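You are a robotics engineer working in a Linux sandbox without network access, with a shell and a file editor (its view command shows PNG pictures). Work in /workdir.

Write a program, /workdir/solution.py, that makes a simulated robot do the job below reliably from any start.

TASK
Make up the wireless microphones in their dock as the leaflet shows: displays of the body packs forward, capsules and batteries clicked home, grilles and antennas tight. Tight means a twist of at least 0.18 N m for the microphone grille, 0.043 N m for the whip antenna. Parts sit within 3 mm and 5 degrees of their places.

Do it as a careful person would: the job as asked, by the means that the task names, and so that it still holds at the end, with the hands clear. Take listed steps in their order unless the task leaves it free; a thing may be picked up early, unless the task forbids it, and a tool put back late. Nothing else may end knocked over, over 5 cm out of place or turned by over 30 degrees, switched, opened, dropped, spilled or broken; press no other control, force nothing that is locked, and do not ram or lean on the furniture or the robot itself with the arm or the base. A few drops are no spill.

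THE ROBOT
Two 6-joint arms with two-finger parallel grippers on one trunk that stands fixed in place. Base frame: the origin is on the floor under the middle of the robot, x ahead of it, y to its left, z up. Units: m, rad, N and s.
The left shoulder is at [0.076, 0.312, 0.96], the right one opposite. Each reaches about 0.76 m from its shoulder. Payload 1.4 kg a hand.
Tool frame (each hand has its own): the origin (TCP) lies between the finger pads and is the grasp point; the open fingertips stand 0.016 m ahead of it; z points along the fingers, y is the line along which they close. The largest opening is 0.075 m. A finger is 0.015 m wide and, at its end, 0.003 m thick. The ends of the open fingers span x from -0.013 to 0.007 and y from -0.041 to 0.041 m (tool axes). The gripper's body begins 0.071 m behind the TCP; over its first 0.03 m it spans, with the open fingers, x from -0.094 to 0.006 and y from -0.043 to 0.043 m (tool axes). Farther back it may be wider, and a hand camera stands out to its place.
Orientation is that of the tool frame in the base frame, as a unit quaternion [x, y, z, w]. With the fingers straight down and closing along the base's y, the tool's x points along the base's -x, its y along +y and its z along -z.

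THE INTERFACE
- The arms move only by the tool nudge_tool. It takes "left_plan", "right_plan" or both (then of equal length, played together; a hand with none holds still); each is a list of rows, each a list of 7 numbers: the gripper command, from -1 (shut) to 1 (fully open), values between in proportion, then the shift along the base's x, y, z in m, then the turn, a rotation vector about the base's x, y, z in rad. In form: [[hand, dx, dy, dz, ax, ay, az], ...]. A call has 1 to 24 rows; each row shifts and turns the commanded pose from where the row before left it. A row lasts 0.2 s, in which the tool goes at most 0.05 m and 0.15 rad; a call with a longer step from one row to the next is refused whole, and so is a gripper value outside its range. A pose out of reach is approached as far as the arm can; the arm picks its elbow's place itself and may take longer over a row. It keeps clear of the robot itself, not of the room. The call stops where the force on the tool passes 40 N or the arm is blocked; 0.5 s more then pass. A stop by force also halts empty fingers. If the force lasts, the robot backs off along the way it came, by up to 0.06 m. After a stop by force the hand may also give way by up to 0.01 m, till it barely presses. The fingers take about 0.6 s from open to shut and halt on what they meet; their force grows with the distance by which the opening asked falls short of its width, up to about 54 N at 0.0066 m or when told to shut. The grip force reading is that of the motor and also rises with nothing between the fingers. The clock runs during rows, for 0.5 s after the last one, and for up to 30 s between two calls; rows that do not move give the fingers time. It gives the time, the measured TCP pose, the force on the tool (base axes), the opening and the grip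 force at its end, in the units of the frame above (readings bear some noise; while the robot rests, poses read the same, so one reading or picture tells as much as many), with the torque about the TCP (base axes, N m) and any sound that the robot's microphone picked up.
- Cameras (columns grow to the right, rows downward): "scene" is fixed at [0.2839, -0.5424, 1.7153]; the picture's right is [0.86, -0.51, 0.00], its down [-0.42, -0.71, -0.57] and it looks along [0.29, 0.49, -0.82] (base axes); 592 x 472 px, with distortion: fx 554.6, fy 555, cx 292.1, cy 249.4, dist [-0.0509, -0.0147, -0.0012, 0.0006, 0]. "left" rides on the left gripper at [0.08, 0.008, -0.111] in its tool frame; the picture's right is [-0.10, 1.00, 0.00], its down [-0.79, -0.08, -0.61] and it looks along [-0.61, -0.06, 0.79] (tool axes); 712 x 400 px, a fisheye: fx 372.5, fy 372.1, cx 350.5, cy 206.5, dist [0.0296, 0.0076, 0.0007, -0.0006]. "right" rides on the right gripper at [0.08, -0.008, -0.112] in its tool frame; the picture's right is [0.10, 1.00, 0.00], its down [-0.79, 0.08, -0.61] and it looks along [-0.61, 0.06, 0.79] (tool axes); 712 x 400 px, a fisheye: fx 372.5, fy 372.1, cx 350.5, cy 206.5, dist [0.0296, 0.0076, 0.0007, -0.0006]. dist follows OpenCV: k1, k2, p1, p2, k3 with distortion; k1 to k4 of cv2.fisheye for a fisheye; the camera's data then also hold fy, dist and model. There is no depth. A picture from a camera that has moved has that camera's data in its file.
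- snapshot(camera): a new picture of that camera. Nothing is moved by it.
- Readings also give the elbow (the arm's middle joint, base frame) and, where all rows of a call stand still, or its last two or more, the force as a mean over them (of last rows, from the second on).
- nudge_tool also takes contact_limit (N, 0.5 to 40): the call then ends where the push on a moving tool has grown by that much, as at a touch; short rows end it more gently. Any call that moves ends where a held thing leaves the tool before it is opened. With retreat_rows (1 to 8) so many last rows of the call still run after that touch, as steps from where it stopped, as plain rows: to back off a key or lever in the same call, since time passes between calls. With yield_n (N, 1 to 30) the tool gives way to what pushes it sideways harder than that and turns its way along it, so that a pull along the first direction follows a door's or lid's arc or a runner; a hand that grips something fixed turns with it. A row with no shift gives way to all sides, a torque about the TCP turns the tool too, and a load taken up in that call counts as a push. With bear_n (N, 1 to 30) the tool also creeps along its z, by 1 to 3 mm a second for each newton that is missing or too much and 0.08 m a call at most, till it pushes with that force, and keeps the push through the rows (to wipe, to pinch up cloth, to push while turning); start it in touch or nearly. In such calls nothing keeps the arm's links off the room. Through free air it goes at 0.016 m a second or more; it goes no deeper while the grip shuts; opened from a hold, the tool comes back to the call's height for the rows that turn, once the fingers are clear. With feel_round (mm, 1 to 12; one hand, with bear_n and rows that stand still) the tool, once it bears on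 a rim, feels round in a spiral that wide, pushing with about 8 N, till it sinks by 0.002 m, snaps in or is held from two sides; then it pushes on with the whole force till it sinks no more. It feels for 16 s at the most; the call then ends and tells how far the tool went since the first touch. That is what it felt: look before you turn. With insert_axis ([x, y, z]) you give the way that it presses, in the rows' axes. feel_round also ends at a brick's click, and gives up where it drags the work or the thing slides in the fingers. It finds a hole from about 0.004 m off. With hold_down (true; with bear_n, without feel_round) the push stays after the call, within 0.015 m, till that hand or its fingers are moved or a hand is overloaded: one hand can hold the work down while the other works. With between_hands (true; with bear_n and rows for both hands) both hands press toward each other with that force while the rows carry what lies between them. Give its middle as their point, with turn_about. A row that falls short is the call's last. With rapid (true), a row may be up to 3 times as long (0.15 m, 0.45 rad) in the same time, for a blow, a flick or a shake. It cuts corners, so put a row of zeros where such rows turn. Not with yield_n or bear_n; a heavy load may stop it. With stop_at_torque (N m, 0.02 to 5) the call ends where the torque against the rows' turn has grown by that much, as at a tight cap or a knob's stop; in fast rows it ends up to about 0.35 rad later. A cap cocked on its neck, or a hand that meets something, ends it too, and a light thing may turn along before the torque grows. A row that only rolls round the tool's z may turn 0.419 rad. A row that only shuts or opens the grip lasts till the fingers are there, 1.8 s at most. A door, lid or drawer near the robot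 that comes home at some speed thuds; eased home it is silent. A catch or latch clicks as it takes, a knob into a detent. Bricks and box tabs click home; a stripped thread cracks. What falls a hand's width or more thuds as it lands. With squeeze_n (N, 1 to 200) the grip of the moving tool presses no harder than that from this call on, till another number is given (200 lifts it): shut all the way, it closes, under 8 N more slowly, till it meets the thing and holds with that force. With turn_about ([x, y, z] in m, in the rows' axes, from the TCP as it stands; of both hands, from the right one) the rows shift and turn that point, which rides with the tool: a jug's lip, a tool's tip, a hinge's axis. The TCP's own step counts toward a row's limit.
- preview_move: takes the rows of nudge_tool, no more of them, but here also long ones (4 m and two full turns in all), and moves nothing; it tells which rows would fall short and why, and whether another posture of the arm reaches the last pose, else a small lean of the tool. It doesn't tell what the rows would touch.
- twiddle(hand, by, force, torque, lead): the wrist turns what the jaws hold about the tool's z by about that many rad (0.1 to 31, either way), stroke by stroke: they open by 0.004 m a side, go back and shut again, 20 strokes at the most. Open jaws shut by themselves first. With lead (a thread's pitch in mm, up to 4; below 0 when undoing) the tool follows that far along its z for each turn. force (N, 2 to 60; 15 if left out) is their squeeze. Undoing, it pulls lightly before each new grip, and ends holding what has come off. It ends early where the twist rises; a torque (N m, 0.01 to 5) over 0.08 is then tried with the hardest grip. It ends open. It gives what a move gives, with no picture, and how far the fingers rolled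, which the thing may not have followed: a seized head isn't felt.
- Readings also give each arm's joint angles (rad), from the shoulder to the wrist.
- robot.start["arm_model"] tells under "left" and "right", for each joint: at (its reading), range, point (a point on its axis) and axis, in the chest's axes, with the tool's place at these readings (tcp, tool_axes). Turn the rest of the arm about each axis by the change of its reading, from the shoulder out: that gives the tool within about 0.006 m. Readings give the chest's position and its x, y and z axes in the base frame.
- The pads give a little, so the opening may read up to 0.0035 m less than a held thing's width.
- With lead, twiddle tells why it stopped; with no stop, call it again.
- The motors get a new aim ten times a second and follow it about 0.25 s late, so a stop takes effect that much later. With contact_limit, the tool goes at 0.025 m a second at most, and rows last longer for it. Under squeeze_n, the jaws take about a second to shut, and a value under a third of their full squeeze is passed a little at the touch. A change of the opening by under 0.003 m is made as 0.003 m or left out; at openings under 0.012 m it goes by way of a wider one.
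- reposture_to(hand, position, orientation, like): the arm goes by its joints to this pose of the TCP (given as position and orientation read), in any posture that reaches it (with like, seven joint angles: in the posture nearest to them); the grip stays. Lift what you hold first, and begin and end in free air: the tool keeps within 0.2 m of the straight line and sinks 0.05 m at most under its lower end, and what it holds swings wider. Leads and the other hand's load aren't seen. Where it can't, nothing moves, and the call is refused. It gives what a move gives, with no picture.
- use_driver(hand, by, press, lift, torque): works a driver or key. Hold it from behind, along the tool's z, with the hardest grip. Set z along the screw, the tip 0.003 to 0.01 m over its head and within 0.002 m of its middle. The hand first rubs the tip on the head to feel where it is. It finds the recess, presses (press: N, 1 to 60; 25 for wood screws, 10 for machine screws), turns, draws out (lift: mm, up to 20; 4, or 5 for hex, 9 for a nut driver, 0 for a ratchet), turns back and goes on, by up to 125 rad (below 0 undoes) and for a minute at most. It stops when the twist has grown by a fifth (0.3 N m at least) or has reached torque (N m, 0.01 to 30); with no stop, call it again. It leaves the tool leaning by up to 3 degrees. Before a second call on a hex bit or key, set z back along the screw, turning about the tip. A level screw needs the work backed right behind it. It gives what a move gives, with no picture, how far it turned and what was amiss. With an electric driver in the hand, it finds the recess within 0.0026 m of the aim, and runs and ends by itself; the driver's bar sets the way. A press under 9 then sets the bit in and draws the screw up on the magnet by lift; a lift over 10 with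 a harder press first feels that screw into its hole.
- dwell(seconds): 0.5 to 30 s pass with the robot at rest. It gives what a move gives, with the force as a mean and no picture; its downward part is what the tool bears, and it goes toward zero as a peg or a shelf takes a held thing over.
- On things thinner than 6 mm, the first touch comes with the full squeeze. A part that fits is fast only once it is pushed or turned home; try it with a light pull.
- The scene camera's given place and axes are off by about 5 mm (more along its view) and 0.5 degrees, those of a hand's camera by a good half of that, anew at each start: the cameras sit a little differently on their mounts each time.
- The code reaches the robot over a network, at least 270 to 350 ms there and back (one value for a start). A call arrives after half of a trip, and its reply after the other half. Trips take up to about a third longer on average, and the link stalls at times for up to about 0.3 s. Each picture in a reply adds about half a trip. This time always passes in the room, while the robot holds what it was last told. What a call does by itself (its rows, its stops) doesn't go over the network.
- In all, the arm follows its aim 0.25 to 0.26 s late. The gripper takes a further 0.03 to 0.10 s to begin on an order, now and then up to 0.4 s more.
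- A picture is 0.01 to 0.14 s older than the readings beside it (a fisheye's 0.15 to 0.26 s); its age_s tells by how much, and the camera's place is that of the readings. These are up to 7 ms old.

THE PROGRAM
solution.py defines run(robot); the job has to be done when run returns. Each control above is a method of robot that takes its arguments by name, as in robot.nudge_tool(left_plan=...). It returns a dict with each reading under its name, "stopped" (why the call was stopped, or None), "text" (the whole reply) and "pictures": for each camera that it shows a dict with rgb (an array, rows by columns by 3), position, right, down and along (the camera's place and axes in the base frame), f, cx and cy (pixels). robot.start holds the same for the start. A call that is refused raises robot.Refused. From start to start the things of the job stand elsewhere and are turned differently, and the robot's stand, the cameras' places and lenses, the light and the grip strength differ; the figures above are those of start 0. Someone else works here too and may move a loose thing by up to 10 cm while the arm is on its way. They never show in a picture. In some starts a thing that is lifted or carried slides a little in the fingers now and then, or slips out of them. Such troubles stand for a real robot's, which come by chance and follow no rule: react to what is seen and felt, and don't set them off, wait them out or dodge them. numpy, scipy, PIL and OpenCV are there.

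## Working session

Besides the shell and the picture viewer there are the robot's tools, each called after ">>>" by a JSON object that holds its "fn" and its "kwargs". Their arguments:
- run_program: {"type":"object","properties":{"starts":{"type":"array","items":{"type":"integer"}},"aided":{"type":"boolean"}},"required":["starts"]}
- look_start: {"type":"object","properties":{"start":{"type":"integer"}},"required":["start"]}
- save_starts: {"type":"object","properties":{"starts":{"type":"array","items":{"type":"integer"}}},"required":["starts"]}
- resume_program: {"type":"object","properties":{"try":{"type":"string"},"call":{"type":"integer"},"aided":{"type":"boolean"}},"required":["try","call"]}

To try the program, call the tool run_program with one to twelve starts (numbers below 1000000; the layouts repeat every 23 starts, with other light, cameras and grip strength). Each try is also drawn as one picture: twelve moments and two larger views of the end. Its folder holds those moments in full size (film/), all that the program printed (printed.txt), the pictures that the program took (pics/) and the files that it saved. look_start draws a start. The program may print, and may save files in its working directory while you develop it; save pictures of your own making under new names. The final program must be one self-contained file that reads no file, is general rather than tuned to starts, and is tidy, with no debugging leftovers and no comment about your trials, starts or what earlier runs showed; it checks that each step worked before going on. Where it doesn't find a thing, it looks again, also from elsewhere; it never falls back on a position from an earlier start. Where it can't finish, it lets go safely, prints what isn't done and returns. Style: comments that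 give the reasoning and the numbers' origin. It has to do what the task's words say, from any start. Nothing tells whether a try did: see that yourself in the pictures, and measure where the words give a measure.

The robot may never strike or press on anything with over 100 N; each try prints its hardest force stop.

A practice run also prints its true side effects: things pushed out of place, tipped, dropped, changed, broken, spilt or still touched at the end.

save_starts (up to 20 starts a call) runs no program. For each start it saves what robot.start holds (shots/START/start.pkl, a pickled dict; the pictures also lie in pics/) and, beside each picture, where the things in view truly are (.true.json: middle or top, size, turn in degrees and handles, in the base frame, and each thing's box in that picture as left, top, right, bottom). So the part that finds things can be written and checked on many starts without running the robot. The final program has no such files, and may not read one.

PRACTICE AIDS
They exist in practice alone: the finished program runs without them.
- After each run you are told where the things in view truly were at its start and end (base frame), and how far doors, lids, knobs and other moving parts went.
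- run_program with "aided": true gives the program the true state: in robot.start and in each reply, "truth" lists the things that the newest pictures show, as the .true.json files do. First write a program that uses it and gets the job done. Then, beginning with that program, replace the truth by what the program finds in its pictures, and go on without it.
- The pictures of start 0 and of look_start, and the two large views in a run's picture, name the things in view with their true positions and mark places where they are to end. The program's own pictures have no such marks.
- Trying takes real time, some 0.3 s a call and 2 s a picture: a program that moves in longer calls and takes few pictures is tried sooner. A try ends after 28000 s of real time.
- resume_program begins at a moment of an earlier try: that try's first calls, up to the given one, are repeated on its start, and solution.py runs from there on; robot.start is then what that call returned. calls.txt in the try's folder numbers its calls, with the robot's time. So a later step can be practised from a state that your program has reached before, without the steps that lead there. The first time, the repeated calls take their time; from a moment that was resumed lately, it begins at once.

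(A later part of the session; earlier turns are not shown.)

```bash
cd /workdir && cat src/i_job.py && cat src/f_plan.py
```

```text
# ----------------------------------------------------------------------------
# The job
# ----------------------------------------------------------------------------
TURN = 2 * np.pi
THREAD = 3 * TURN
# The squeezes for running a part down and for tightening it, and the twist that has to be read: what the task
# asks for, and as much again as such a reading is unsure.
SCREWS = {GRILLE: (10, FULL_SQUEEZE, 0.18 + 0.08), ANTENNA: (6, 30, 0.043 + 0.04)}
ATTEMPTS = 8
PATIENCE = 9000  # seconds after which no new attempt is begun; the job takes about a third of that


class Job(Mover):
    def __init__(self, robot):
        super().__init__(World(robot))
        world = self.world
        self.dock = Seat(world, 'the', DOCK, None)
        channels = ('CH1', 'CH2', 'CH3', 'CH4')
        # The seats in the leaflet's order. Their places are measured from parts that sit home.
        handles = [Seat(world, name, HANDLE, self.dock, (*xy, 10)) for name, xy in zip(channels, SOCKETS)]
        packs = [Seat(world, name, shape, self.dock, (x, y + 0.5, 10))
                 for name, shape, (x, y) in zip(channels[2:], PACKS, POCKETS)]

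        def pair(shapes, below, at):
            return [Seat(world, seat.name[:3], shape, seat, at) for shape, seat in zip(shapes, below)]

        self.seats = ([self.dock] + handles + pair(RINGS, handles, (0, 0, 135))
                      + pair([CAPSULE] * 2, handles, (0, 0, 155.5)) + pair([GRILLE] * 2, handles, (0, 0, 147))
                      + packs + pair([ANTENNA] * 2, packs, (22, 0, 82.5)) + pair([BATTERY] * 2, packs, (-9, 0, 33.6)))
        self.missing = set()  # what a whole search has not found

    def loose(self, seat):
        return [thing for thing in self.world.all(seat.shape) if thing.seat is None]

    def outlook(self, seats):
        """The cost of the hardest of these seats if they are filled in turn, with no loose part in the way."""
        world, worst = self.world, 0
        spare = [t for t in world.things if t.seat is None and t.shape in FITS]
        with world.supposing(dict.fromkeys(spare)):
            for seat in seats:
                thing = next((t for t in spare if t.shape is seat.shape and t.seat is None), None)
                if thing and seat.below.part and not seat.part and worst < NO:
                    worst = max(worst, next((cost for goal in seat.stations(thing) if (cost := goal.check().cost.min()) < NO), NO))
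                    thing.seat, thing.parent = seat, seat.base
                    thing.move_to(seat.at(0))
                    world.things.append(thing)
        return worst

    def bring_within_reach(self, seat):
        """Slide the dock a little if this seat is out of the hands' reach. It is drawn by an empty pocket, so
        before a pack goes in, all later seats are thought of too."""
        later = self.seats[self.seats.index(seat):]
        for seats in ([later] if seat.shape in PACKS else []) + [[seat]]:
            if self.outlook(seats) < NO:
                return
            self.clear_hands(put_down=True)
            if self.drag(self.dock.part, partial(self.outlook, seats), DOCK_PULLS):
                break
        if self.outlook([seat]) == NO:
            raise NoWay('no hand reaches its place')

    def take_up(self, seat):
        """Get a loose part into a hand that can seat it. Gives that arm and the part's spin on the seat."""
        for _ in range(6):
            loose = sorted(self.loose(seat), key=lambda t: np.linalg.norm(t.middle - seat.at(0)[:3, 3]))
            if not loose:
                raise Trouble('it is nowhere to be seen')
            self.bring_within_reach(seat)
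            if taken := self.fetch(loose, seat):
                return taken
            if not self.make_way(loose, seat):
                break
        for thing in loose:
            thing.grain = np.inf  # perhaps it doesn't lie as it seems to
        raise NoWay('no grasp brings it to its place')

    def mount(self, seat):
        """Bring a loose part to its seat and leave it there. A capsule is clicked home while still held."""
        arm, spin = self.take_up(seat)
        arm.heard, thing, height = '', arm.load, seat.fit.landing
        try:
            self.insert(arm, seat, spin)
        except Trouble:
            # A part that is stuck in its seat, or has slipped into it, is best left there and looked at.
            aside, above, _ = seat.miss(thing)
            if arm.load and aside < 7 * MM and above < max(seat.fit.entry + (0.015 if self.slipped(arm) else -0.008), seat.fit.release):
                self.relax(arm)
                self.leave_in(arm, seat, spin, height)
            raise
        if seat.shape is CAPSULE:
            seat.clicked = self.clicked(arm) or self.press(arm, arm.T, thing.local[:3, 3], seat.fit.release)
            height = 0
        elif seat.shape is ANTENNA:
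            self.park(arm.partner)
            spins = spin @ rot_z(-np.arange(5, 31, 5) * DEG)
            arm.follow(arm.joints(self.tool_for(arm, seat.at(height - MM) @ spins)), speed=0.6, free=False)
            spin = spins[-1]
        self.leave_in(arm, seat, spin, height)

    def screw(self, seat):
        """Run a part down its thread lightly, then turn it hard till the twist that it needs has been read three times.

        Its pocket holds a pack, but a handle spins freely in its socket. Leant on at the grille, it binds there
        with ten times the force. The hand leans along the dock and bears down, so that this neither tips nor slides.
        """
        light, firm, wanted = SCREWS[seat.shape]
        along = self.dock.part.T[:3, 0] * (seat.shape is GRILLE)
        strokes = Strokes(self, seat.part, along)
        while seat.turned + 2 * (strokes.high - strokes.low) < 0.85 * THREAD:
            strokes.stroke(light, gauged=False)
        friction = np.clip(np.mean([strokes.stroke(light) for _ in range(2)]), 0.04, 0.1)
        start = seat.turned
        while seat.tight < 3 and seat.turned < start + 2.5 * TURN:
            newtons = 7 if seat.turned < 1.25 * THREAD else 9
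            force = newtons * (along - 1.15 * UP) if along.any() else None
            try:
                seat.tight += np.sum(strokes.stroke(firm, force=force) - friction > wanted) * (seat.turned > THREAD)
            except Trouble:
                # Only a part that won't turn any more rolls out of so hard a grip.
                seat.tight += strokes.arm.width < strokes.width - 5 * MM and seat.turned > THREAD
                raise
        strokes.leave()
        seat.take_to_be(0, 1)
        seat.base.jolt(2.5)
        self.confirm(strokes.arm, seat.part)
        if seat.tight < 3:
            raise Trouble('the %s did not come tight' % seat.name)

    def complete(self, seat):
        if seat is self.dock:
            if not self.world.all(DOCK):
                raise Trouble('it is nowhere to be seen')
            self.world.all(DOCK)[0].seat = seat
            return
        if seat.below.part is None and seat.below is not self.dock:
            self.complete(seat.below)
        self.clear_up(seat.base.root)
        self.clear_up(seat.base)
        if seat.part:
            self.inspect(seat.part)  # the last attempt may have knocked it off
        else:
            seat.start_over()
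            self.mount(seat)
        if seat.shape in PRESSES:
            # A click between two calls isn't heard. Such a part is known by sitting in its place, however hard it is pressed.
            seat.clicked = seat.clicked or (seat.presses > 1 and seat.sits()) or self.press_with_fingertips(seat)
            if not seat.clicked:
                raise Trouble('the %s did not click' % seat.name)
        elif seat.shape in SCREWS:
            self.screw(seat)
        elif not seat.sits():
            # No click or twist vouches for this part, and one view may mislead.
            self.inspect(seat.part)
            if not seat.sits():
                seat.part.seat = None
                raise Trouble('the %s does not sit in its place' % seat.name)
        print('   result', np.array(seat.miss(seat.part)) / [MM, MM, DEG], vs_truth(self.world, seat.part))  # DEV

    def clear_hands(self, put_down=False):
        """After trouble: let go of what is only gripped, lift what is held, and bring both arms home."""
        world = self.world
        for turn, arm in product(range(4), world.arms):
            try:
                if arm.grip == -1 and not arm.load:
                    self.relax(arm)
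                    arm.open_to(arm.width + RELEASE_GAP + 1.5 * MM)
                if turn < 1 + bool(arm.load):
                    continue
                if arm.load and (put_down or not arm.parked):
                    self.check_load(arm)
                    if world.room(arm, arm.q[None], arm.width, loaded=True)[0] < 3 * MM:
                        T = arm.T
                        self.creep(arm, lambda height, T=T: shift(0, 0, height) @ T, 0.04, 3)
                    if put_down:
                        self.set_aside(arm)
                self.park(arm)
            except Trouble as trouble:
                print(trouble)

    def attend_to(self, seat):
        """Make a few attempts at a seat. What has gone astray might stand in the way, so it is sought first."""
        world = self.world
        for arm in world.arms:
            arm.reserve = 0
        self.failures = 0
        while self.failures < ATTEMPTS and world.arms[0].time < PATIENCE:
            print('== %s  t=%.0f' % (seat.name, self.world.robot.t))  # DEV
            try:
                if set(world.lost) - self.missing or not (seat.part or self.loose(seat)):
                    self.take_stock()
                    self.missing = set(world.lost)
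                self.complete(seat)
                seat.done = True
                checkpoint(self.world.robot, self)  # DEV
                return
            except Exception as trouble:  # also a reckoning that fails on odd data must not leave a part in mid-air
                print('%s: %s' % (seat.name, trouble))
                isinstance(trouble, Trouble) or print('CRASH', __import__('traceback').format_exc())  # DEV
                self.failures += 3 if isinstance(trouble, NoWay) else 1
                self.clear_hands(put_down=self.failures % 3 == 2)  # now and then a new grasp is tried
                world.look()
        self.clear_hands(put_down=True)

    def ready_for(self, seat):
        """Nothing goes over a part that isn't in place yet."""
        earlier = self.seats[:self.seats.index(seat)]
        return all(other.done for other in earlier if other is seat.below or (seat.shape is GRILLE and other.below is seat.below))

    def review(self):
        """Look once more at each part that shows. What is gone from its place has to be done again."""
        for seat in self.seats[1:]:
            try:
                if seat.done and seat.part and seat.shape in (GRILLE, ANTENNA, BATTERY):
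                    self.inspect(seat.part)
            except Trouble as trouble:
                print(trouble)
            seat.done = seat.done and seat.part is not None

    def work(self):
        for _ in range(2):
            for seat in self.seats:
                if not seat.done and self.ready_for(seat):
                    self.attend_to(seat)
            self.review()
            if all(seat.done for seat in self.seats):
                break
        self.clear_hands(put_down=True)
        for seat in self.seats:
            if not seat.done:
                print('not done:', seat.name)


# ----------------------------------------------------------------------------
# Choosing grasps. A part goes to its seat in one grasp if some grasp fits both
# where it lies and where it belongs; else it is put down on the way, turned or
# nearer the other arm, and taken anew.
# ----------------------------------------------------------------------------
# Right by the robot's shelf the hand has to lean backward, and 37 degrees is as far as the table lets it.
TILTS = np.r_[-165:0:15, 0:30:10, 30:80:5, 80:130:10, 135:181:15, -127, -53, -37, 127] * DEG
APPROACH_GAP, RELEASE_GAP = 16 * MM, 8 * MM  # opening beyond the part's width
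BACK_OFF = 60 * MM
NO = np.inf


class Grasps:
    """Tool poses in a part's frame, each with the width of the part there and a cost."""

    def __init__(self, rows):
        self.T, self.width, self.cost = (np.array(column) for column in zip(*rows))


def family(azimuths, width, heights, contacts, turn=UPRIGHT):
    """Grasps, in degrees and mm, whose jaws close square to the part's length while the tool tilts from it by any of TILTS.

    A height is (how far up the part, cost); a contact is (x, z, cost), the spot on the pads that takes it.
    A `turn` of the whole family makes the jaws close on the part's ends instead.
    """
    return [(shift(0, 0, height * MM) @ turn @ leaning(azimuth * DEG, tilt) @ shift(-x * MM, 0, -z * MM), width * MM, dear + shallow)
            for azimuth in azimuths for height, dear in heights for x, z, shallow in contacts for tilt in TILTS]


def grasps_of(*families):
    return Grasps([row for arguments in families for row in family(*arguments)])


DEEP, SHALLOW, TIP, VERY_TIP = (0, 2, 0.0), (1.5, 8, 0.3), (2, 11.5, 0.7), (2.5, 13.3, 1.2)
PACK_GRASPS = grasps_of(((90, 270), 64, ((62, 0.3), (72, 0.5)), (DEEP, SHALLOW)),
                        ((0, 180), 32, ((58, 0.0), (70, 0.1)), (DEEP,)))
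RING_GRASPS = grasps_of(((0,), 35, ((6.5, 0), (8, 0.3), (9.5, 0.8)), (TIP,)))
GRASPS = {
    HANDLE: grasps_of(((0,), 33, ((75, 0.1), (95, 0.0), (115, 0.3)), (DEEP, SHALLOW))),
    RED_RING: RING_GRASPS, BLUE_RING: RING_GRASPS,
    CAPSULE: grasps_of(((0,), 20, ((15, 0), (18, 0.3), (21, 1.0)), (DEEP, SHALLOW, TIP)),
                       ((0, 180), 26, ((13, 0.5),), (TIP,), rot_z(np.pi / 2) @ rot_x(np.pi / 2))),
    GRILLE: grasps_of(((0,), 47, ((31, 0),), (DEEP, SHALLOW))),
    BLACK_PACK: PACK_GRASPS, BEIGE_PACK: PACK_GRASPS,
    ANTENNA: grasps_of(((0,), 12.8, ((22, 0), (28, 0.2)), (DEEP, SHALLOW, TIP, VERY_TIP))),
    BATTERY: grasps_of(((90, 270), 36, ((31, 0), (52, 0)), (SHALLOW, TIP, VERY_TIP)),
                       ((0, 180), 14, ((52, 0),), (SHALLOW,)),
                       ((0, 180), 61.6, ((30.8, 0.5),), (TIP, VERY_TIP, (4, 15, 2.0)), rot_x(np.pi / 2))),
}

# Shut fingers press with the front edge of their tips; these poses hover 4 mm over a part's top.
FINGER_EDGE, PRESS_HOVER = np.array([6.5, 0, 16.5]) * MM, 4 * MM
PRESSES = {shape: grasps_of((azimuths, 0, (((shape.size[2] + PRESS_HOVER) / MM, 0),), ((*FINGER_EDGE[::2] / MM, 0),)))
           for shape, azimuths in ((CAPSULE, (0,)), (BATTERY, range(0, 180, 15)))}


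def alike(shape, T):
    """The poses that can't be told from T, as far as jaws that close level can use them."""
    if shape is BATTERY:
        return T @ rot_z(np.array([0, np.pi]))
    if shape not in ROUND:
        return T[None]
    if abs(T[2, 2]) > 0.9:
        return T @ rot_z(np.arange(0, 360, 10) * DEG)
    poses = T @ rot_z(np.arctan2(T[2, 1], T[2, 0]) + np.array([0, np.pi]))
    return np.concatenate([poses, poses @ upside_down(shape)]) if shape in RINGS else poses


def strain(q):
    """The cost of a posture: joints near their ends, an elbow nearly straight, a wrist bent far sideways."""
    room = joint_room(q)
    cost = 2.5 * np.exp(-np.maximum(room, 0) / 0.12) + 0.8 * np.exp(-np.maximum(q[..., 2] - ELBOW_BEND, 0) / 0.3)
    return np.where((room > 0.05) & (q[..., 2] > ELBOW_BEND + 0.12), cost + 0.35 * q[..., 4] ** 2, NO)


def toll_for(thing, T):
    """The cost of putting a thing down in a pose. A battery that stands on its end tips easily."""
    return 1.2 + 2.5 * (thing.shape is BATTERY and T[2, 2] > 0.9)


def hardest_push(side, q, point):
    """The robot calls its arm blocked when a wrist joint gives way by 0.45 rad, which takes 4.5 N m."""
    return 4.2 / np.maximum(np.abs(levers(side, q, point)[..., 3:]).max(-1), 0.01)


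class Station:
    """A pose of a part with the cost of each arm, equivalent pose and grasp there.

    Reach is cheap to reckon and done at once; room is looked at only when a plan wants the station.
    The hand has to be able to back off, to `lift` the part and to open by `gap`; with `swing`, to turn
    it clockwise by so many steps of 10 degrees; with `pushing`, it should be able to bear down hard.
    `skews` are the angles, seen from above, by which the jaws may be out of square with the part.
    """

    def __init__(self, world, thing, T, lift=0.03, gap=APPROACH_GAP, grasps=None, toll=0.0, swing=0, pushing=False, skews=(0,)):
        self.world, self.thing, self.T, self.lift, self.gap, self.swing = world, thing, T, lift, gap, swing
        self.grasps, self.toll, self.checked, self.skewed = grasps or GRASPS[thing.shape], toll, False, any(skews)
        middle, poses = shift(place(T, thing.shape.centre)), alike(thing.shape, T)
        self.poses = np.concatenate([middle @ rot_z(skew) @ inverse(middle) @ poses for skew in skews[:len(skews) if len(poses) < 5 else 1]])
        self.opening = np.minimum(self.grasps.width + gap, WIDEST)
        tools = self.poses[:, None] @ self.grasps.T
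        # The jaws have to close level and come from above or from the side.
        usable = (np.abs(tools[..., 2, 1]) < 0.3) & (tools[..., 2, 2] < 0.2)
        self.cost = np.full((2,) + usable.shape, NO)

        def reach_cost(arm, tools):
            q = arm.joints(self.stops(tools))
            weak = np.maximum(28 - hardest_push(arm.side, q[0], FINGER_EDGE), 0) if pushing else 0
            return strain(q).max(0) + toll + 0.3 * weak

        for arm, cost in zip(world.arms, self.cost):
            cost[usable] = in_batches(partial(reach_cost, arm), 1000, tools[usable])

    def stops(self, tools):
        """These tool poses as they are, backed off, lifted, and half backed off."""
        return np.array([tools, tools @ shift(0, 0, -BACK_OFF), shift(0, 0, self.lift) @ tools, tools @ shift(0, 0, -BACK_OFF / 2)])

    def room(self, arm, stop, v, g):
        return self.world.room(arm, arm.joints(self.stops(self.poses[v] @ self.grasps.T[g])[stop]), self.opening[g], low=True,
                               instead={self.thing: None if stop == 2 else self.T}, partner=(arm.partner.home, WIDEST))

    def check(self):
        if self.checked:
            return self
        for arm, cost in zip(self.world.arms, self.cost):
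            for stop, weight in enumerate((3, 2, 1, 0)):
                room = in_batches(partial(self.room, arm, stop), 200, *np.nonzero(cost < NO))
                cost[cost < NO] += np.where(room > 0.5 * MM, weight * np.exp(-np.abs(room) / (3.5 * MM)), NO)
        self.cost = np.max([np.roll(self.cost, steps, 1) for steps in range(self.swing + 1)], 0)
        self.checked = True
        return self

    def best(self):
        return self.cost.min(1)

    def pose_for(self, a, g):
        return self.poses[self.cost[a, :, g].argmin()]


def plan_legs(start, goal, stops, tolls):
    """The cheapest chain of (arm index, grasp index, from, to) between two stations, or None. `tolls` add to each arm's grasps."""
    start.check()
    goal.check()
    grasp_cost = start.grasps.cost + tolls
    while True:
        via = np.array([stop.best() for stop in stops]).reshape((len(stops),) + start.best().shape)
        # holding[n][arm, grasp]: the cost of having the part in that grasp after putting it down n times
        holding, came = [start.best() + grasp_cost], []
        for _ in range(3 if stops else 0):
            arriving = (holding[-1] + via).reshape(len(stops), -1)
            leaving = arriving.min(1)[:, None, None] + via + grasp_cost
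            came.append((leaving.argmin(0), arriving.argmin(1)))
            holding.append(leaving.min(0))
        totals = np.array(holding) + goal.best()
        if not np.isfinite(totals.min()):
            return None
        n, a, g = np.unravel_index(totals.argmin(), totals.shape)
        legs, to = [], goal
        for stop_for, grasp_for in reversed(came[:n]):
            s = stop_for[a, g]
            legs.insert(0, (a, g, stops[s], to))
            to, (a, g) = stops[s], np.unravel_index(grasp_for[s], via.shape[1:])
        legs.insert(0, (a, g, start, to))
        unchecked = [leg[3] for leg in legs if not leg[3].checked]
        if not unchecked:
            return legs
        for stop in unchecked:
            stop.check()


# Screwing. Straight down, the hands reach hardly any seat, so a hand takes the part from the side and
# swings round it, stroke by stroke.
SWING_STEP = 5 * DEG
SWING_GAP = 12 * MM
TURNING = {GRILLE: GRASPS[GRILLE], ANTENNA: grasps_of(((0,), 12.8, ((22, 0),), (DEEP, SHALLOW)))}


def widest_swing(world, arm, thing, leant, margin):
    """The best (cost, grasp, lowest heading, highest heading, heading to come and go by). Wide swings need few strokes.

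    The hand has to be able to go along when the part gives way by `leant`, with that `margin` left in each joint.
    """
    grasps = TURNING[thing.shape]
    tools = thing.T @ rot_z(np.arange(0, 2 * np.pi - 1e-6, SWING_STEP))[:, None] @ grasps.T
    q = arm.joints(np.array([tools, tools @ shift(0, 0, -BACK_OFF)]))
    cost = np.where((tools[..., 2, 2] < 0.2) & (tools[..., 2, 0] < 0.1), strain(q) + grasps.cost, NO)
    cost[0, joint_room(arm.joints(leant @ tools)) < margin] = NO
    room = in_batches(lambda q: world.room(arm, q, grasps.width[0] + SWING_GAP, partner=(arm.partner.home, WIDEST)), 200, q[cost < NO])
    cost[cost < NO] += np.where(room > 2.5 * MM, 2 * np.exp(-np.abs(room) / (5 * MM)), NO)
    at, away = cost
    best, worst, entry = (NO,), at, away
    for steps in range(1, 21):
        worst, entry = np.maximum(worst, np.roll(at, -steps, 0)), np.minimum(entry, np.roll(away, -steps, 0))
        total = worst + 0.3 * entry + 30 / steps
        k, g = np.unravel_index(total.argmin(), total.shape)
        if steps >= 5 and total[k, g] < best[0]:
            door = np.roll(away[:, g], -k)[:steps + 1].argmin()
            best = (total[k, g], g, *((k + np.array([0, steps, door])) * SWING_STEP))
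    return best
```

```bash
cd /workdir && ls runs/061_start214 && cat runs/061_start214/printed.txt | head -60 && ls runs/061_start214/pics | grep png | awk -F_ '$1>=2040' | tr '\n' ' '
```

```text
calls.txt
film
film.png
pics
printed.txt
solution.py
CH2 grille: the right arm was stopped: stopped in row 5 (right hand): the held thing left the tool; the commanded pose is now the measured one
the grille slipped out of the right hand
CH3 black pack: the right arm was stopped: stopped in row 4 (right hand): the held thing left the tool; the commanded pose is now the measured one
the black pack slipped out of the right hand
CH3 black pack: the fingers did not get round the black pack
CH3 antenna: the antenna is not where it was thought to be
CH3 antenna: the antenna is not where it was thought to be
CH3 battery: the battery is not where it was thought to be
CH4 battery: the battery is not where it was thought to be
CH4 battery: the battery is gone from its place
CH4 battery: the battery is not where it was thought to be
CH4 battery: the battery is gone from its place
CH4 battery: the battery is not where it was thought to be
CH4 battery: the battery is not where it was thought to be
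CH4 battery: the battery is gone from its place
CH4 battery: the battery is not where it was thought to be
CH4 battery: the battery is not where it was thought to be
CH4 battery: the battery is gone from its place
CH4 battery: the battery is not where it was thought to be
CH4 battery: the battery is not where it was thought to be
CH4 battery: the battery is gone from its place
CH4 battery: the battery is not where it was thought to be
CH4 battery: the battery is not where it was thought to be
CH4 battery: the battery is not where it was thought to be
not done: CH4 battery
2040_right.png 2046_scene.png 2051_right.png 2054_right.png 2061_right.png 2064_scene.png 2067_right.png 2070_scene.png 2075_right.png 2078_right.png 2083_scene.png 2088_right.png 2091_right.png 2098_right.png 2102_right.png 2105_scene.png 2108_right.png 2111_scene.png 2116_right.png 2119_right.png 2124_scene.png 2127_right.png 2130_scene.png 2135_right.png 2138_right.png 2143_scene.png 2146_right.png 2149_scene.png 2152_right.png 2155_scene.png 2160_right.png 2163_right.png 2168_scene.png 2173_right.png 2176_right.png 2183_right.png 2186_scene.png 2189_right.png 2192_right.png 2197_left.png 2200_left.png 2207_right.png 2212_scene.png 2217_right.png 2220_right.png 2227_right.png 2230_scene.png 2231_scene.png 2234_right.png 2237_scene.png 2242_right.png 2245_right.png 2250_scene.png 2253_right.png 2256_scene.png 2261_right.png 2264_right.png 2269_scene.png 2272_right.png 2275_right.png 2278_scene.png 2281_right.png 2284_scene.png 2289_right.png 2292_right.png 2297_scene.png 2300_right.png 2303_scene.png 2308_right.png 2311_right.png 2316_scene.png 2319_right.png 2322_scene.png 2327_right.png 2330_right.png 2335_scene.png 2338_right.png 2341_right.png 2344_scene.png 2347_right.png 2352_right.png 2357_left.png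 2360_left.png 2365_right.png 
```

```bash
cd /workdir && python3 - <<'E'
from PIL import Image
import numpy as np
names=['2051_right','2054_right','2061_right','2075_right','2078_right','2088_right']
ims=[Image.open('runs/061_start214/pics/%s.png'%n).rotate(180) for n in names]
W,H=ims[0].size
S=Image.new('RGB',(2*W,3*H))
for k,i in enumerate(ims): S.paste(i,((k%2)*W,(k//2)*H))
S.save('view/a.png')
E
```

```text
(no output)
```

View /workdir/view/a.png

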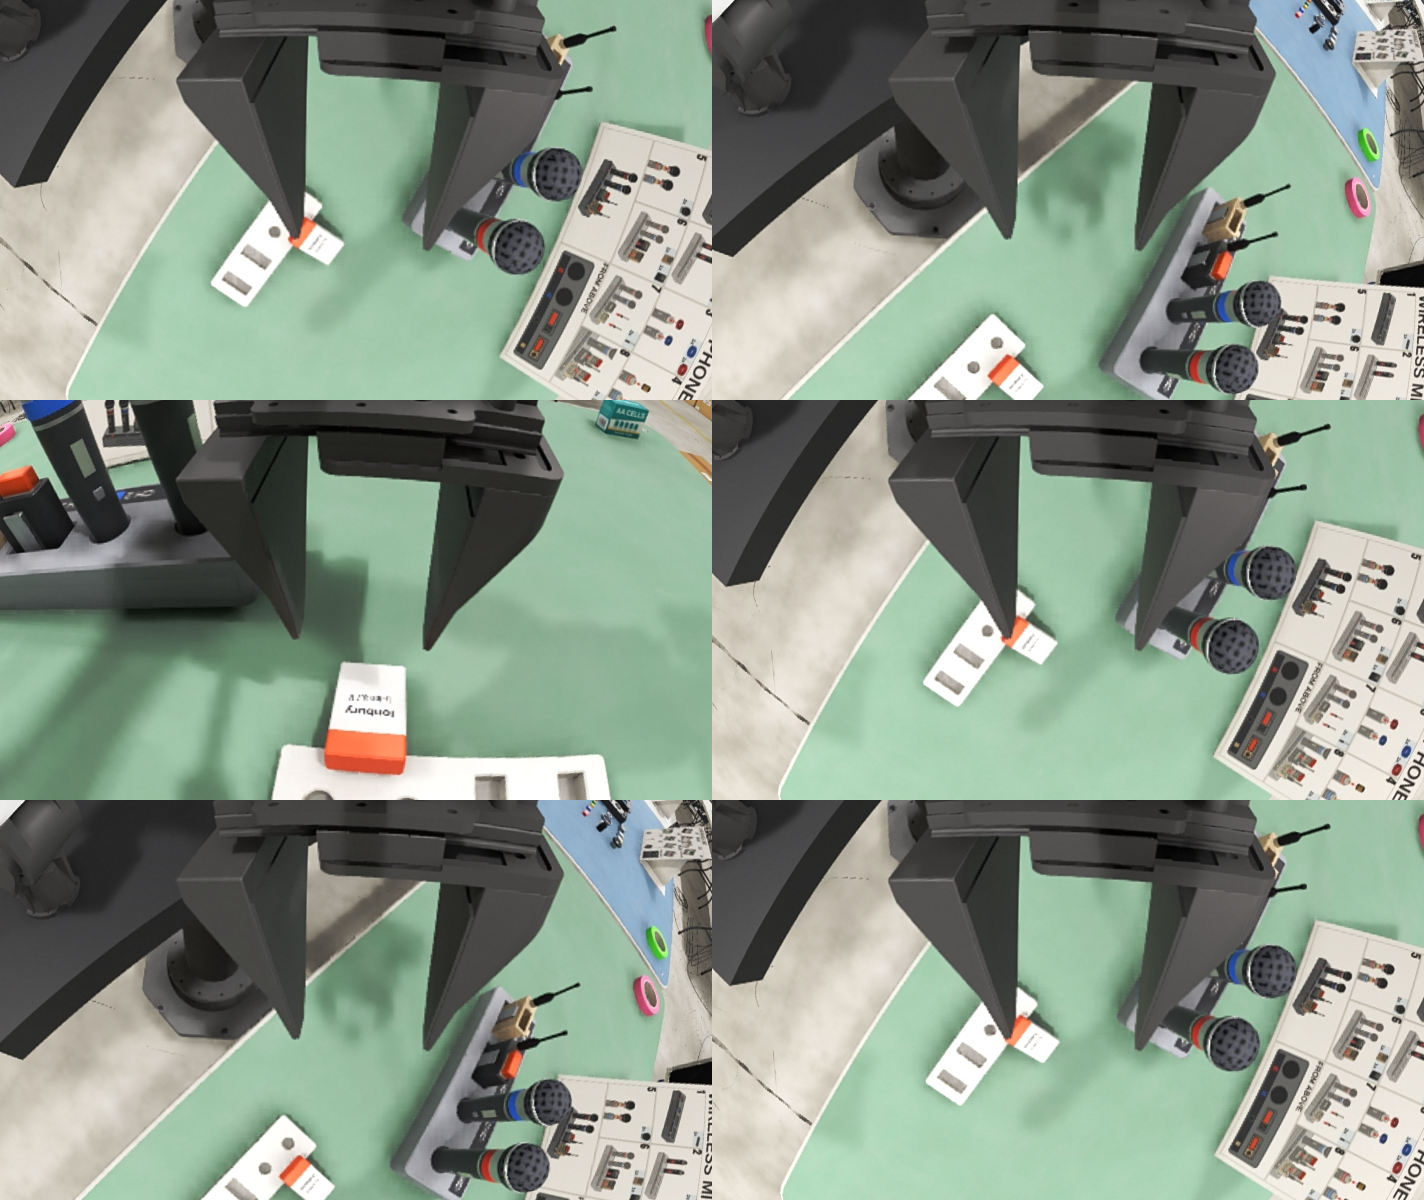

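```bash
cd /workdir && cat src/g_skills.py
```

```text
# ----------------------------------------------------------------------------
# Seats: where each part belongs, and how it goes in
# ----------------------------------------------------------------------------
class Fit:
    """Heights are in mm above a part's final place: it first meets its seat at `entry`, is safe to let go
    below `release`, and is lowered to `landing` if it can be. `aim` is how exactly it has to be lined up,
    and `play` how far it can shift (mm) and lean (degrees) once it sits."""

    def __init__(self, entry, release, landing, squeeze, aim, play, **station):
        self.entry, self.release, self.landing, self.aim = entry * MM, release * MM, landing * MM, aim * MM
        self.squeeze, self.play, self.station = squeeze, spread_of(*play), {'gap': RELEASE_GAP, **station}
        self.stops = np.linspace(self.landing, max(self.release - 3 * MM, self.landing), 4)
        self.deep = entry - landing > 10


RING_FIT, PACK_FIT = Fit(20, 11, 0, 15, 0.5, (0.3, 0.3)), Fit(36, 24, 0, 50, 0.5, (0.6, 0.7))
FITS = {
    HANDLE: Fit(36, 20, 0, 40, 0.8, (0.4, 0.4)), RED_RING: RING_FIT, BLUE_RING: RING_FIT,
    CAPSULE: Fit(8, 4.5, 1.5, 35, 0.5, (0.3, 0.3), pushing=True),
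    GRILLE: Fit(36, 11, 3, 30, 0.5, (0.3, 0.3)),
    BLACK_PACK: PACK_FIT, BEIGE_PACK: PACK_FIT,
    # On its short stud the antenna stands safely only once its thread has caught, so it is turned at once.
    ANTENNA: Fit(6, 3.9, 1.8, 15, 0.4, (0.15, 0.3), swing=3),
    # The antenna stands 6 mm from the battery's side, so the fingers can only start the battery in its slot.
    BATTERY: Fit(47.5, 38.5, 35.5, 30, 0.5, (0.3, 0.4), gap=5 * MM),
}


class Seat:
    def __init__(self, world, place_name, shape, below, at=(0, 0, 0)):
        self.world, self.shape, self.below, self.home = world, shape, below, shift(np.multiply(at, MM))
        self.name, self.fit, self.done = '%s %s' % (place_name, shape.name), FITS.get(shape), False
        self.start_over()
        # A grasp that has been tried costs more from then on, so that what fails isn't done over and over.
        self.tried = shape in GRASPS and np.zeros((2, len(GRASPS[shape].cost)))

    def start_over(self):
        self.clicked, self.presses, self.turned, self.tight = False, 0, 0.0, 0

    @property
    def part(self):
        return next((thing for thing in self.world.things if thing.seat is self), None)

    @property
    def base(self):
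        if self.below.part is None:
            raise Trouble('the %s is not there' % self.below.shape.name)
        return self.below.part

    def at(self, height):
        """The pose of a part so high above its place."""
        return self.base.T @ self.home @ shift(0, 0, height)

    def miss(self, thing):
        """How far a part's foot is off the seat's axis, how high it is above its place, and how much it leans."""
        local = inverse(self.at(0)) @ thing.T
        return np.hypot(*local[:2, 3]), local[2, 3], angle_between(local[:3, 2], UP)

    def holds(self, thing):
        """Whether a part is in far enough to be let go. That it has gone down a deep seat says more than pictures of a strained hand do."""
        aside, height, _ = self.miss(thing)
        return aside < (7 if self.fit.deep else 2.5) * MM and height < self.fit.release

    def take_to_be(self, height, doubt):
        """The part has been moved to about this height above its place; pictures will tell the last `doubt` millimetres."""
        self.part.origin = shift(0, 0, height - self.miss(self.part)[1]) @ self.part.origin
        self.part.loosen(spread_of((0, 0, doubt), 0))

    def sits(self):
        aside, height, lean = self.miss(self.part)
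        return np.hypot(aside, max(height, 0)) < 3 * MM and lean < 5 * DEG

    def stations(self, thing, grasps=None):
        """Where the part is best let go, and else the highest place from which it slides home by itself."""
        fit = self.fit
        for height in np.unique(fit.stops[[0, -1]]):
            yield Station(self.world, thing, self.at(height), fit.entry - height + 0.02, grasps=grasps, **fit.station)


# ----------------------------------------------------------------------------
# Carrying things
# ----------------------------------------------------------------------------
IN_HAND = spread_of((1.2, 0.4, 1.2), (0.6, 1.5, 0.6))  # the jaws fix y; a part can slide and rock between them
FLAT_IN_HAND = IN_HAND * [1, 1, 1, 0.25, 1, 0.25]
SLIDE_IN_HAND = spread_of((4, 0, 4), (0, 8, 0))
WIGGLES = np.array([(0, 0), (0, -2), (0, 2), (2, 0), (-2, 0)]) * MM
FULL_SQUEEZE = 200
WEIGHTS = {HANDLE: 1.8, BLACK_PACK: 0.8, BEIGE_PACK: 0.8}  # newtons, from the arm's sag; the rest weigh about 0.3
CLEAR_GRAIN = 1.4 * MM  # with larger pixels, a small part's pose is too unsure to plan on


class Hands:
    def __init__(self, world):
        self.world, self.seen, self.balked = world, {}, False
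        self.failures = 0  # at the present step

    def travel(self, arm, q):
        """Go to a posture by a clear way."""
        route = self.world.route(arm, q)
        if route is None:
            raise Trouble('no clear way for the %s arm' % arm.side)
        arm.follow(route)

    def park(self, arm):
        if not arm.parked:
            self.travel(arm, arm.home)

    def go_and_view(self, arm, points, cost, busy=()):
        """Bring an arm's camera to where it sees the points. Gives whether it got there."""
        for q in islice(self.world.viewpoints(arm, np.array(points), cost, busy), 3):
            route = self.world.route(arm, q)
            if route:
                try:
                    arm.follow(route)
                    return True
                except Trouble as trouble:
                    print(trouble)
        return False

    def look_down_at(self, point, turn=0, away=0.22):
        """Bring a free hand's camera over a point, from a side chosen by chance. Gives that arm, or None."""
        arms = sorted(self.world.arms, key=lambda arm: np.linalg.norm(BASE[arm.side] - point))
        side = self.world.rng.uniform(0, 2 * np.pi)
        for arm in (arm for arm in arms[::(-1) ** turn] if not arm.load):
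            self.park(arm.partner)
            if self.go_and_view(arm, [point], lambda azimuth, elevation, distance: (
                    10 * np.abs(distance - away) + 2 * np.abs(elevation - 55 * DEG) - 0.5 * np.cos(azimuth - side))):
                return arm
        return None

    def tour(self, till_found, scatter=0.0):
        """Look over the table from each arm's overviews, or from postures scattered round them."""
        world = self.world
        side = np.mean([thing.middle[1] for thing in world.lost] or [0])
        for arm in world.arms[::1 if side >= 0 else -1]:
            self.park(arm.partner)
            for q in OVERVIEWS * MIRROR[arm.side] + scatter * world.rng.uniform(-1, 1, OVERVIEWS.shape):
                if till_found and not world.lost:
                    return
                clear = joint_room(q) > 0.05 and world.room(arm, q[None], arm.width, loaded=True)[0] > 0.025
                if route := clear and world.route(arm, q):
                    arm.follow(route)
                    world.look(arm)

    def look_from_afar(self):
        for arm in self.world.arms:
            self.park(arm)
        self.world.look()

    def take_stock(self):
        """Look with the scene camera, then with the hands' from ever other places, till nothing is missing."""
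        world, first = self.world, not self.world.things
        if first:
            world.look()  # the leaflet stands higher than the hands do at first
        elif self.failures > 1:
            self.tour(till_found=True)  # the coarse scene picture may show the same shadow for a part over and over
        self.look_from_afar()
        self.tour(till_found=not first)
        # What no clear picture has borne out may be something else, and would keep the true thing from being sought.
        for thing in [t for t in world.things if t.loose and t.shape is not LEAFLET]:
            try:
                self.clear_up(thing, 2 * CLEAR_GRAIN)
            except Trouble:
                self.tour(till_found=True)
        for thing in world.lost:
            thing.fell = True
        for _ in range(8):
            spot = world.blind_spot() if world.lost and world.things else None
            if spot is not None and (arm := self.look_down_at(spot + 0.01 * UP)):
                world.look(arm)
        self.tour(till_found=True, scatter=0.3)

    def call_witness(self, arm, points, top, bottom):
        """A camera judges distance poorly, so the free hand's looks on from the side while the tool works between
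        the poses `top` and `bottom` and backs off. Gives the arms that look."""
        busy = arm.joints(np.array([T @ shift(0, 0, -back) for T in (top, bottom) for back in (0, BACK_OFF)]))
        sight = points[0] - arm.camera.T[:3, 3]
        heading, side = np.arctan2(sight[1], sight[0]), self.world.rng.uniform(0, 2 * np.pi)
        # The view may be what made an attempt fail, so from then on chance has a say in it.
        chance = min(self.failures, 3)
        rise = 20 * DEG + chance * self.world.rng.uniform(0, 15 * DEG)

        def cost(azimuth, elevation, distance):
            return 10 * distance + 3 * np.cos(azimuth - heading) ** 2 + 2 * np.abs(elevation - rise) - chance * np.cos(azimuth - side)

        # Where the points themselves are hidden, what stands just above them tells nearly as much.
        came = any(self.go_and_view(arm.partner, spots, cost, busy) for spots in (points, points[:1] + 0.02 * UP, points[:1] + 0.04 * UP))
        return [arm.partner, arm] if came else [arm]

    def sees(self, arm, thing):
        """Whether a new picture shows a thing. One in a hand or a seat is followed if it has slid there."""
        self.seen = self.world.look(arm)
        length, share = self.seen.get(thing, (0, 0))
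        # Most edges still fit a thing that has slid along itself. In the other hand it shows too small for fine doubts.
        least, enough = {arm: (8, 0.85), arm.partner: (40, 0.5)}.get(thing.parent, (8, 0.65))
        if not thing.loose and length > least and share < enough:
            share = self.world.retrace(arm, thing, length, share)
        return length > 8 and share > 0.45

    def inspect(self, thing):
        """Look at a thing from close by, from up to three sides. One that none of them shows counts as lost."""
        for turn in range(3):
            arm = thing in self.world.things and self.look_down_at(thing.middle, turn, 0.19 + thing.shape.radius)
            if arm and self.sees(arm, thing):
                return
        self.lose(thing)
        raise Trouble('the %s is gone from its place' % thing.name)

    def clear_up(self, thing, grain=CLEAR_GRAIN):
        """Inspect a thing whose pose is in doubt, or a loose one known only from coarser pictures. Gives whether it was."""
        if not (thing.grain > grain if thing.loose else thing.grain == np.inf):
            return False
        if thing.shape is DOCK and thing.grain == np.inf:
            self.look_from_afar()  # the fingers mostly hide some of it, and a part would fit as well farther along
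        for _ in range(3):
            self.inspect(thing)
            if thing.grain < np.inf or not thing.loose:
                break
        else:
            if any(seen.root is thing and length > 30 and share < 0.5 for seen, (length, share) in self.seen.items()):
                self.lose(thing)
                raise Trouble('the %s is gone from its place' % thing.name)
        thing.grain = min(thing.grain, grain)
        return True

    def expect(self, arm, thing):
        """Look at a thing that the hand is making for; someone may have moved it, or what it sits on."""
        was = thing.T
        missed = not self.sees(arm, thing) and (thing.loose or thing.root.grain == np.inf)
        if missed or np.linalg.norm(gap(thing.T, was) / spread_of(25, 25)) > 1:
            thing.root.grain = np.inf
            raise Trouble('the %s is not where it was thought to be' % thing.name)

    def lose(self, thing):
        """A part has fallen, with all that is on it. The dock can only have been moved, and keeps its parts."""
        if thing.shape is DOCK:
            return self.world.forget(thing)
        for rider in [t for t in self.world.things if t is thing or t.rides_on(thing)]:
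            rider.hang_on(None, RESTING)
            rider.seat, rider.fell = None, True
            self.world.forget(rider)

    def confirm(self, arm, thing):
        if not self.sees(arm, thing):
            self.inspect(thing)

    def slipped(self, arm):
        return arm.width < arm.load_width - 5 * MM

    def check_load(self, arm):
        """Make sure that the thing is still in the hand, and see how it lies there now."""
        thing = arm.load
        if self.slipped(arm):
            self.unload(arm)
            self.lose(thing)
            raise Trouble('the %s slipped out of the %s hand' % (thing.name, arm.side))
        thing.shake(1.5)
        self.sees(arm, thing)

    def approach(self, arm, thing, grasp, width, spare):
        """Bring the open jaws round a thing, looking again on the way in."""
        world, opening = self.world, min(width + spare, WIDEST)
        if abs(arm.width - opening) > 2 * MM:
            arm.open_to(opening)
        self.travel(arm, arm.joints(thing.T @ grasp @ shift(0, 0, -BACK_OFF)))
        for back, within in ((0.022, 2 * MM), (0, 1 * MM)):
            self.expect(arm, thing)
            T = thing.T @ grasp @ shift(0, 0, -back)
            path = arm.line(T)
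            if joint_room(path).min() < 0.02 or world.room(arm, path, opening, low=True).min() < -1.5 * MM:
                raise Trouble('the %s lies otherwise than planned for' % thing.name)
            arm.go(T, 0.5, within)
        if np.linalg.norm((arm.T - T)[:3, 3]) > 4 * MM:
            print('   miss', gap(arm.T, T) * 1e3, arm.force, tr(world, thing))  # DEV
            raise Trouble('the fingers did not get round the %s' % thing.name)

    def grip(self, arm, thing, width, squeeze, excess=3 * MM):
        arm.shut(squeeze)
        if not -5 * MM < arm.width - width < excess:
            arm.open_to(max(width, arm.width) + RELEASE_GAP)
            raise Trouble('the jaws did not close on the %s' % thing.name)

    def pick(self, arm, thing, start, g):
        """Take a thing from its station in grasp number g, and lift it. Gives how far it slid in the fingers."""
        grasp, width = start.grasps.T[g], start.grasps.width[g]
        as_it_lies = inverse(start.T) @ start.pose_for(self.world.arms.index(arm), g) @ grasp
        self.park(arm.partner)
        self.approach(arm, thing, as_it_lies, width, start.gap)
        self.grip(arm, thing, width, FITS[thing.shape].squeeze, start.gap if start.skewed else 3 * MM)
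        # Closing centres the part and, unless it jams by its corners, turns it square to the pads; the rest stays as it lay.
        miss = gap(inverse(arm.T) @ thing.T @ as_it_lies, np.eye(4)) * [1, 0, 1, 0, 1, 0]
        grasp = as_it_lies if arm.width > width + 3 * MM else grasp
        below, T = None if thing.loose else thing.parent, arm.T
        thing.rest_on(arm, small_move(miss) @ inverse(grasp), IN_HAND if thing.shape in ROUND else FLAT_IN_HAND, np.zeros(3))
        thing.seat, thing.slide, arm.load, arm.load_width = None, SLIDE_IN_HAND, thing, arm.width
        arm.lag.carry(WEIGHTS.get(thing.shape, 0.3))
        if below and not self.creep(arm, lambda height: shift(0, 0, height) @ T, start.lift, 4):
            arm.follow([arm.joints(T)], free=False)
            thing.hang_on(below, IN_HAND)
            self.let_go(arm, start.gap)
            raise Trouble('the %s is stuck' % thing.name)
        arm.go(shift(0, 0, start.lift) @ T)
        self.check_load(arm)
        return np.linalg.norm((thing.local @ grasp)[:3, 3] - miss[:3])

    def creep(self, arm, tool, goal, most):
        """Slide the held thing up or down its seat to a height; `tool` gives the tool's pose for each height.

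        At full reach one newton bends the arm by a centimetre and tilts the hand, which would jam the part. So the
        steps are short, and what they fall short by is made up for by a straight push, of `most` newtons at most.
        A part that sticks is eased to each side in turn. Gives whether it got there.
        """
        def height():
            return place(arm.T, foot)[2] - place(tool(0), foot)[2]

        foot = arm.load.local[:3, 3]
        way, force, stalls = np.sign(goal - height()), 0.0, 0
        for _ in range(25):
            was, wiggle = height(), shift(arm.load.T[:3, :2] @ WIGGLES[stalls])
            step = way * min(8 * MM, abs(goal - was) + 1.5 * MM)
            T = wiggle @ tool(was + step)
            arm.follow([arm.joints(T)], speed=0.25, free=False, push=(force * UP, place(T, foot)))
            left, stalled = way * (goal - height()), way * (height() - was) < 1.5 * MM
            print('   creep %.1f' % force, 'to go %.1f' % (left * 1e3), gap(arm.T, tool(height())) * 1e3, tr(self.world, arm.load))  # DEV
            stalls += stalled and way * force > most / 2
            if left < 1.5 * MM or stalls == len(WIGGLES) or (stalled and (left < 4 * MM or not most)):
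                break
            force = np.clip(force + 0.7 * (was + step - height()) / arm.give_at(place(T, foot))[2, 2], -most, most)
        return left < 4 * MM

    def tool_for(self, arm, T):
        """The tool pose that gives the held thing the pose T."""
        return T @ inverse(arm.load.local)

    def held_grasp(self, arm):
        return Grasps([(inverse(arm.load.local), arm.load_width + MM, 0.0)])

    def carry_to(self, arm, T):
        """Bring the held thing to a pose in the air; if it has slid on the way, allow for that."""
        self.travel(arm, arm.joints(self.tool_for(arm, T)))
        self.check_load(arm)

    def unload(self, arm):
        print('   weight', arm.load and arm.load.name, arm.lag.estimate.x[arm.lag.weight])  # DEV
        arm.load = None
        arm.lag.carry(0)

    def back_off(self, arm):
        self.withdraw(arm, arm.T @ shift(0, 0, -BACK_OFF))

    def withdraw(self, arm, T):
        """Go straight toward a pose, as far as the arm reaches."""
        path = arm.line(T, arm.T)
        reachable = np.cumprod(joint_room(path) > 0).sum()
        arm.follow(path[:max(reachable, 1)], speed=0.5)

    def let_go(self, arm, spare):
        self.unload(arm)
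        arm.open_to(arm.load_width + spare + 1.5 * MM)
        self.back_off(arm)
        arm.allow_for_strain()

    def relax(self, arm):
        """Stop pushing, and stay."""
        arm.follow([arm.q], free=False)
        arm.allow_for_strain()

    def lower(self, arm, tool):
        """Lower the tool to a pose, unless the held thing meets something before. Gives how far it stays above."""
        self.creep(arm, lambda height: shift(0, 0, height) @ tool, -MM, 0)
        self.relax(arm)
        return (arm.T - tool)[2, 3]

    def leave_on_table(self, arm, T):
        thing = arm.load
        thing.rest_on(None, shift(*(thing.T - T)[:2, 3], 0) @ T, RESTING)
        thing.shake(2)
        thing.fell = True
        self.let_go(arm, APPROACH_GAP / 2)
        self.confirm(arm, thing)

    def put_down(self, arm, T, drop):
        """Set the held thing on the table; where the fingers would touch first, let it go `drop` above."""
        self.carry_to(arm, shift(0, 0, 0.03) @ T)
        # If this happens twice running, it is rather the thing that hangs lower than it seems.
        self.balked = self.lower(arm, self.tool_for(arm, shift(0, 0, drop) @ T)) > 9 * MM and not self.balked
        if self.balked:
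            spot = np.linalg.norm(CELLS - T[:3, 3], axis=-1) < 0.06
            self.world.bare[spot] = self.world.searched[spot] = False
            self.withdraw(arm, shift(0, 0, 0.04) @ arm.T)
            raise Trouble('something lies where the %s was to be put' % arm.load.name)
        if arm.load.shape is CAPSULE and T[2, 2] < -0.3:
            T = resting(CAPSULE, RESTS[CAPSULE][0], arm.load.middle, np.arctan2(T[1, 2], T[0, 2]))
        self.leave_on_table(arm, T)

    def put_back(self, arm, T):
        """Set a thing that has just been lifted from the pose T straight down again."""
        above = place(arm.load.T, arm.load.shape.skin)[:, 2].min() - TABLE_Z
        self.lower(arm, shift(0, 0, -max(above, 0)) @ arm.T)
        self.leave_on_table(arm, T)

    def set_aside(self, arm, wanted=()):
        """Put the held thing down in one of the wanted poses or, if it lies in the hand unfit for that, wherever it can go."""
        world, thing = self.world, arm.load
        a, grasp = world.arms.index(arm), self.held_grasp(arm)
        tries = [(wanted, drop) for drop in (0, 2, 5)]
        for poses, drop in tries + [(world.places(thing), drop) for drop in (0, 3, 8)]:
            stops = [Station(world, thing, shift(0, 0, drop * MM) @ T, grasps=grasp, toll=toll_for(thing, T)) for T in poses]
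            for stop in sorted(stops, key=lambda stop: stop.best()[a, 0]):
                if stop.best()[a, 0] < NO and stop.check().best()[a, 0] < NO:
                    return self.put_down(arm, shift(0, 0, -drop * MM) @ stop.pose_for(a, 0), drop * MM)
        self.lay_down(arm)
        raise Trouble('the %s lay askew in the hand' % thing.name)

    def lay_down(self, arm):
        """Bring the held thing as low over the table as it goes, let it settle as it likes, and count it as lost."""
        world, thing = self.world, arm.load
        spots = np.unique(place(np.array(world.places(thing) or [thing.T]), [thing.shape.centre])[:, 0, :2].round(2), axis=0)
        outward = np.arctan2(*(spots - BASE[arm.side][:2]).T[::-1])
        tools = (shift(*spots.T, TABLE_Z) @ leaning(outward, np.arange(-20, 61, 10)[:, None] * DEG)).reshape(-1, 4, 4)
        lowest = place(tools, np.vstack([place(thing.local, thing.shape.skin), *FINGER_SKINS]))[..., 2].min(1)
        tools = shift(0, 0, TABLE_Z + 3 * MM - lowest) @ tools
        q = arm.joints(tools)
        cost = strain(q) + 200 * place(tools @ thing.local, [thing.shape.centre])[:, 0, 2]
        cost[world.room(arm, q, arm.width + APPROACH_GAP, low=True) < MM] = NO
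        if cost.min() < NO:
            self.travel(arm, arm.joints(shift(0, 0, 0.03) @ tools[cost.argmin()]))
            self.lower(arm, tools[cost.argmin()])
            self.lose(thing)
            self.let_go(arm, APPROACH_GAP)

    def plan(self, thing, seat):
        """Legs that bring a thing to its seat. Between close neighbours the jaws open less.

        A grille that has rolled is only brought to stand on its collar: then its axis is known well enough for the thread.
        """
        stops = [Station(self.world, thing, T, toll=toll_for(thing, T)) for T in self.world.places(thing)]
        lift = 0.03 if thing.loose else FITS[thing.shape].entry + 0.01
        starts = [Station(self.world, thing, thing.T, lift, opening) for opening in (APPROACH_GAP, RELEASE_GAP)]
        goals = seat.stations(thing)
        if thing.may_roll and thing.T[2, 2] < 0.9:
            goals = sorted((stop.check() for stop in stops if stop.T[2, 2] > 0.9),
                           key=lambda stop: ((starts[0].check().best() + stop.best() + seat.tried).min(), np.isinf(stop.best()).sum()))
        return next((legs for goal in goals for start in starts if (legs := plan_legs(start, goal, stops, seat.tried))), None)

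    def spin_for(self, arm, seat):
        """The best turn about the seat's axis with which the held thing can go in, or None."""
        a = self.world.arms.index(arm)
        return next((inverse(goal.T) @ goal.pose_for(a, 0) for goal in seat.stations(arm.load, self.held_grasp(arm))
                     if goal.check().best()[a, 0] < NO), None)

    def fetch(self, things, seat):
        """Get one of the things into a hand that can seat it. Gives that arm and the part's spin on the seat, or None."""
        arms, stop = self.world.arms, []
        for step in range(14):
            self.clear_up(seat.base.root)
            arm = next((arm for arm in arms if arm.load), None)
            if arm:
                if arm.load in things and not stop and (spin := self.spin_for(arm, seat)) is not None:
                    return arm, spin
                self.set_aside(arm, stop)
                continue
            thing, legs = next(((t, legs) for t in things for legs in [self.plan(t, seat)] if legs), (things[0], None))
            if self.clear_up(thing, CLEAR_GRAIN if legs else CLEAR_GRAIN / 2):
                continue
            if not legs:
                return None
            a, g, start, end = legs[0]
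            print('  legs', [(arms[l[0]].side, int(np.rint(TILTS[l[1] % len(TILTS)] / DEG)), int(l[1] // len(TILTS)), round(float(l[2].best()[l[0], l[1]]), 1), round(float(l[3].best()[l[0], l[1]]), 1)) for l in legs])  # DEV
            on_table = thing.parent is None
            seat.tried[a, g] += 0.5
            seat.tried[a, g % len(TILTS)::len(TILTS)] += 0.3
            if self.pick(arms[a], thing, start, g) > 12 * MM and on_table and step < 6:
                self.put_back(arms[a], start.T)  # held by its very end, it would soon drop
            things, stop = [thing], [end.T] if end.toll else []
        raise Trouble('the %s took too many grasps' % seat.shape.name)
```

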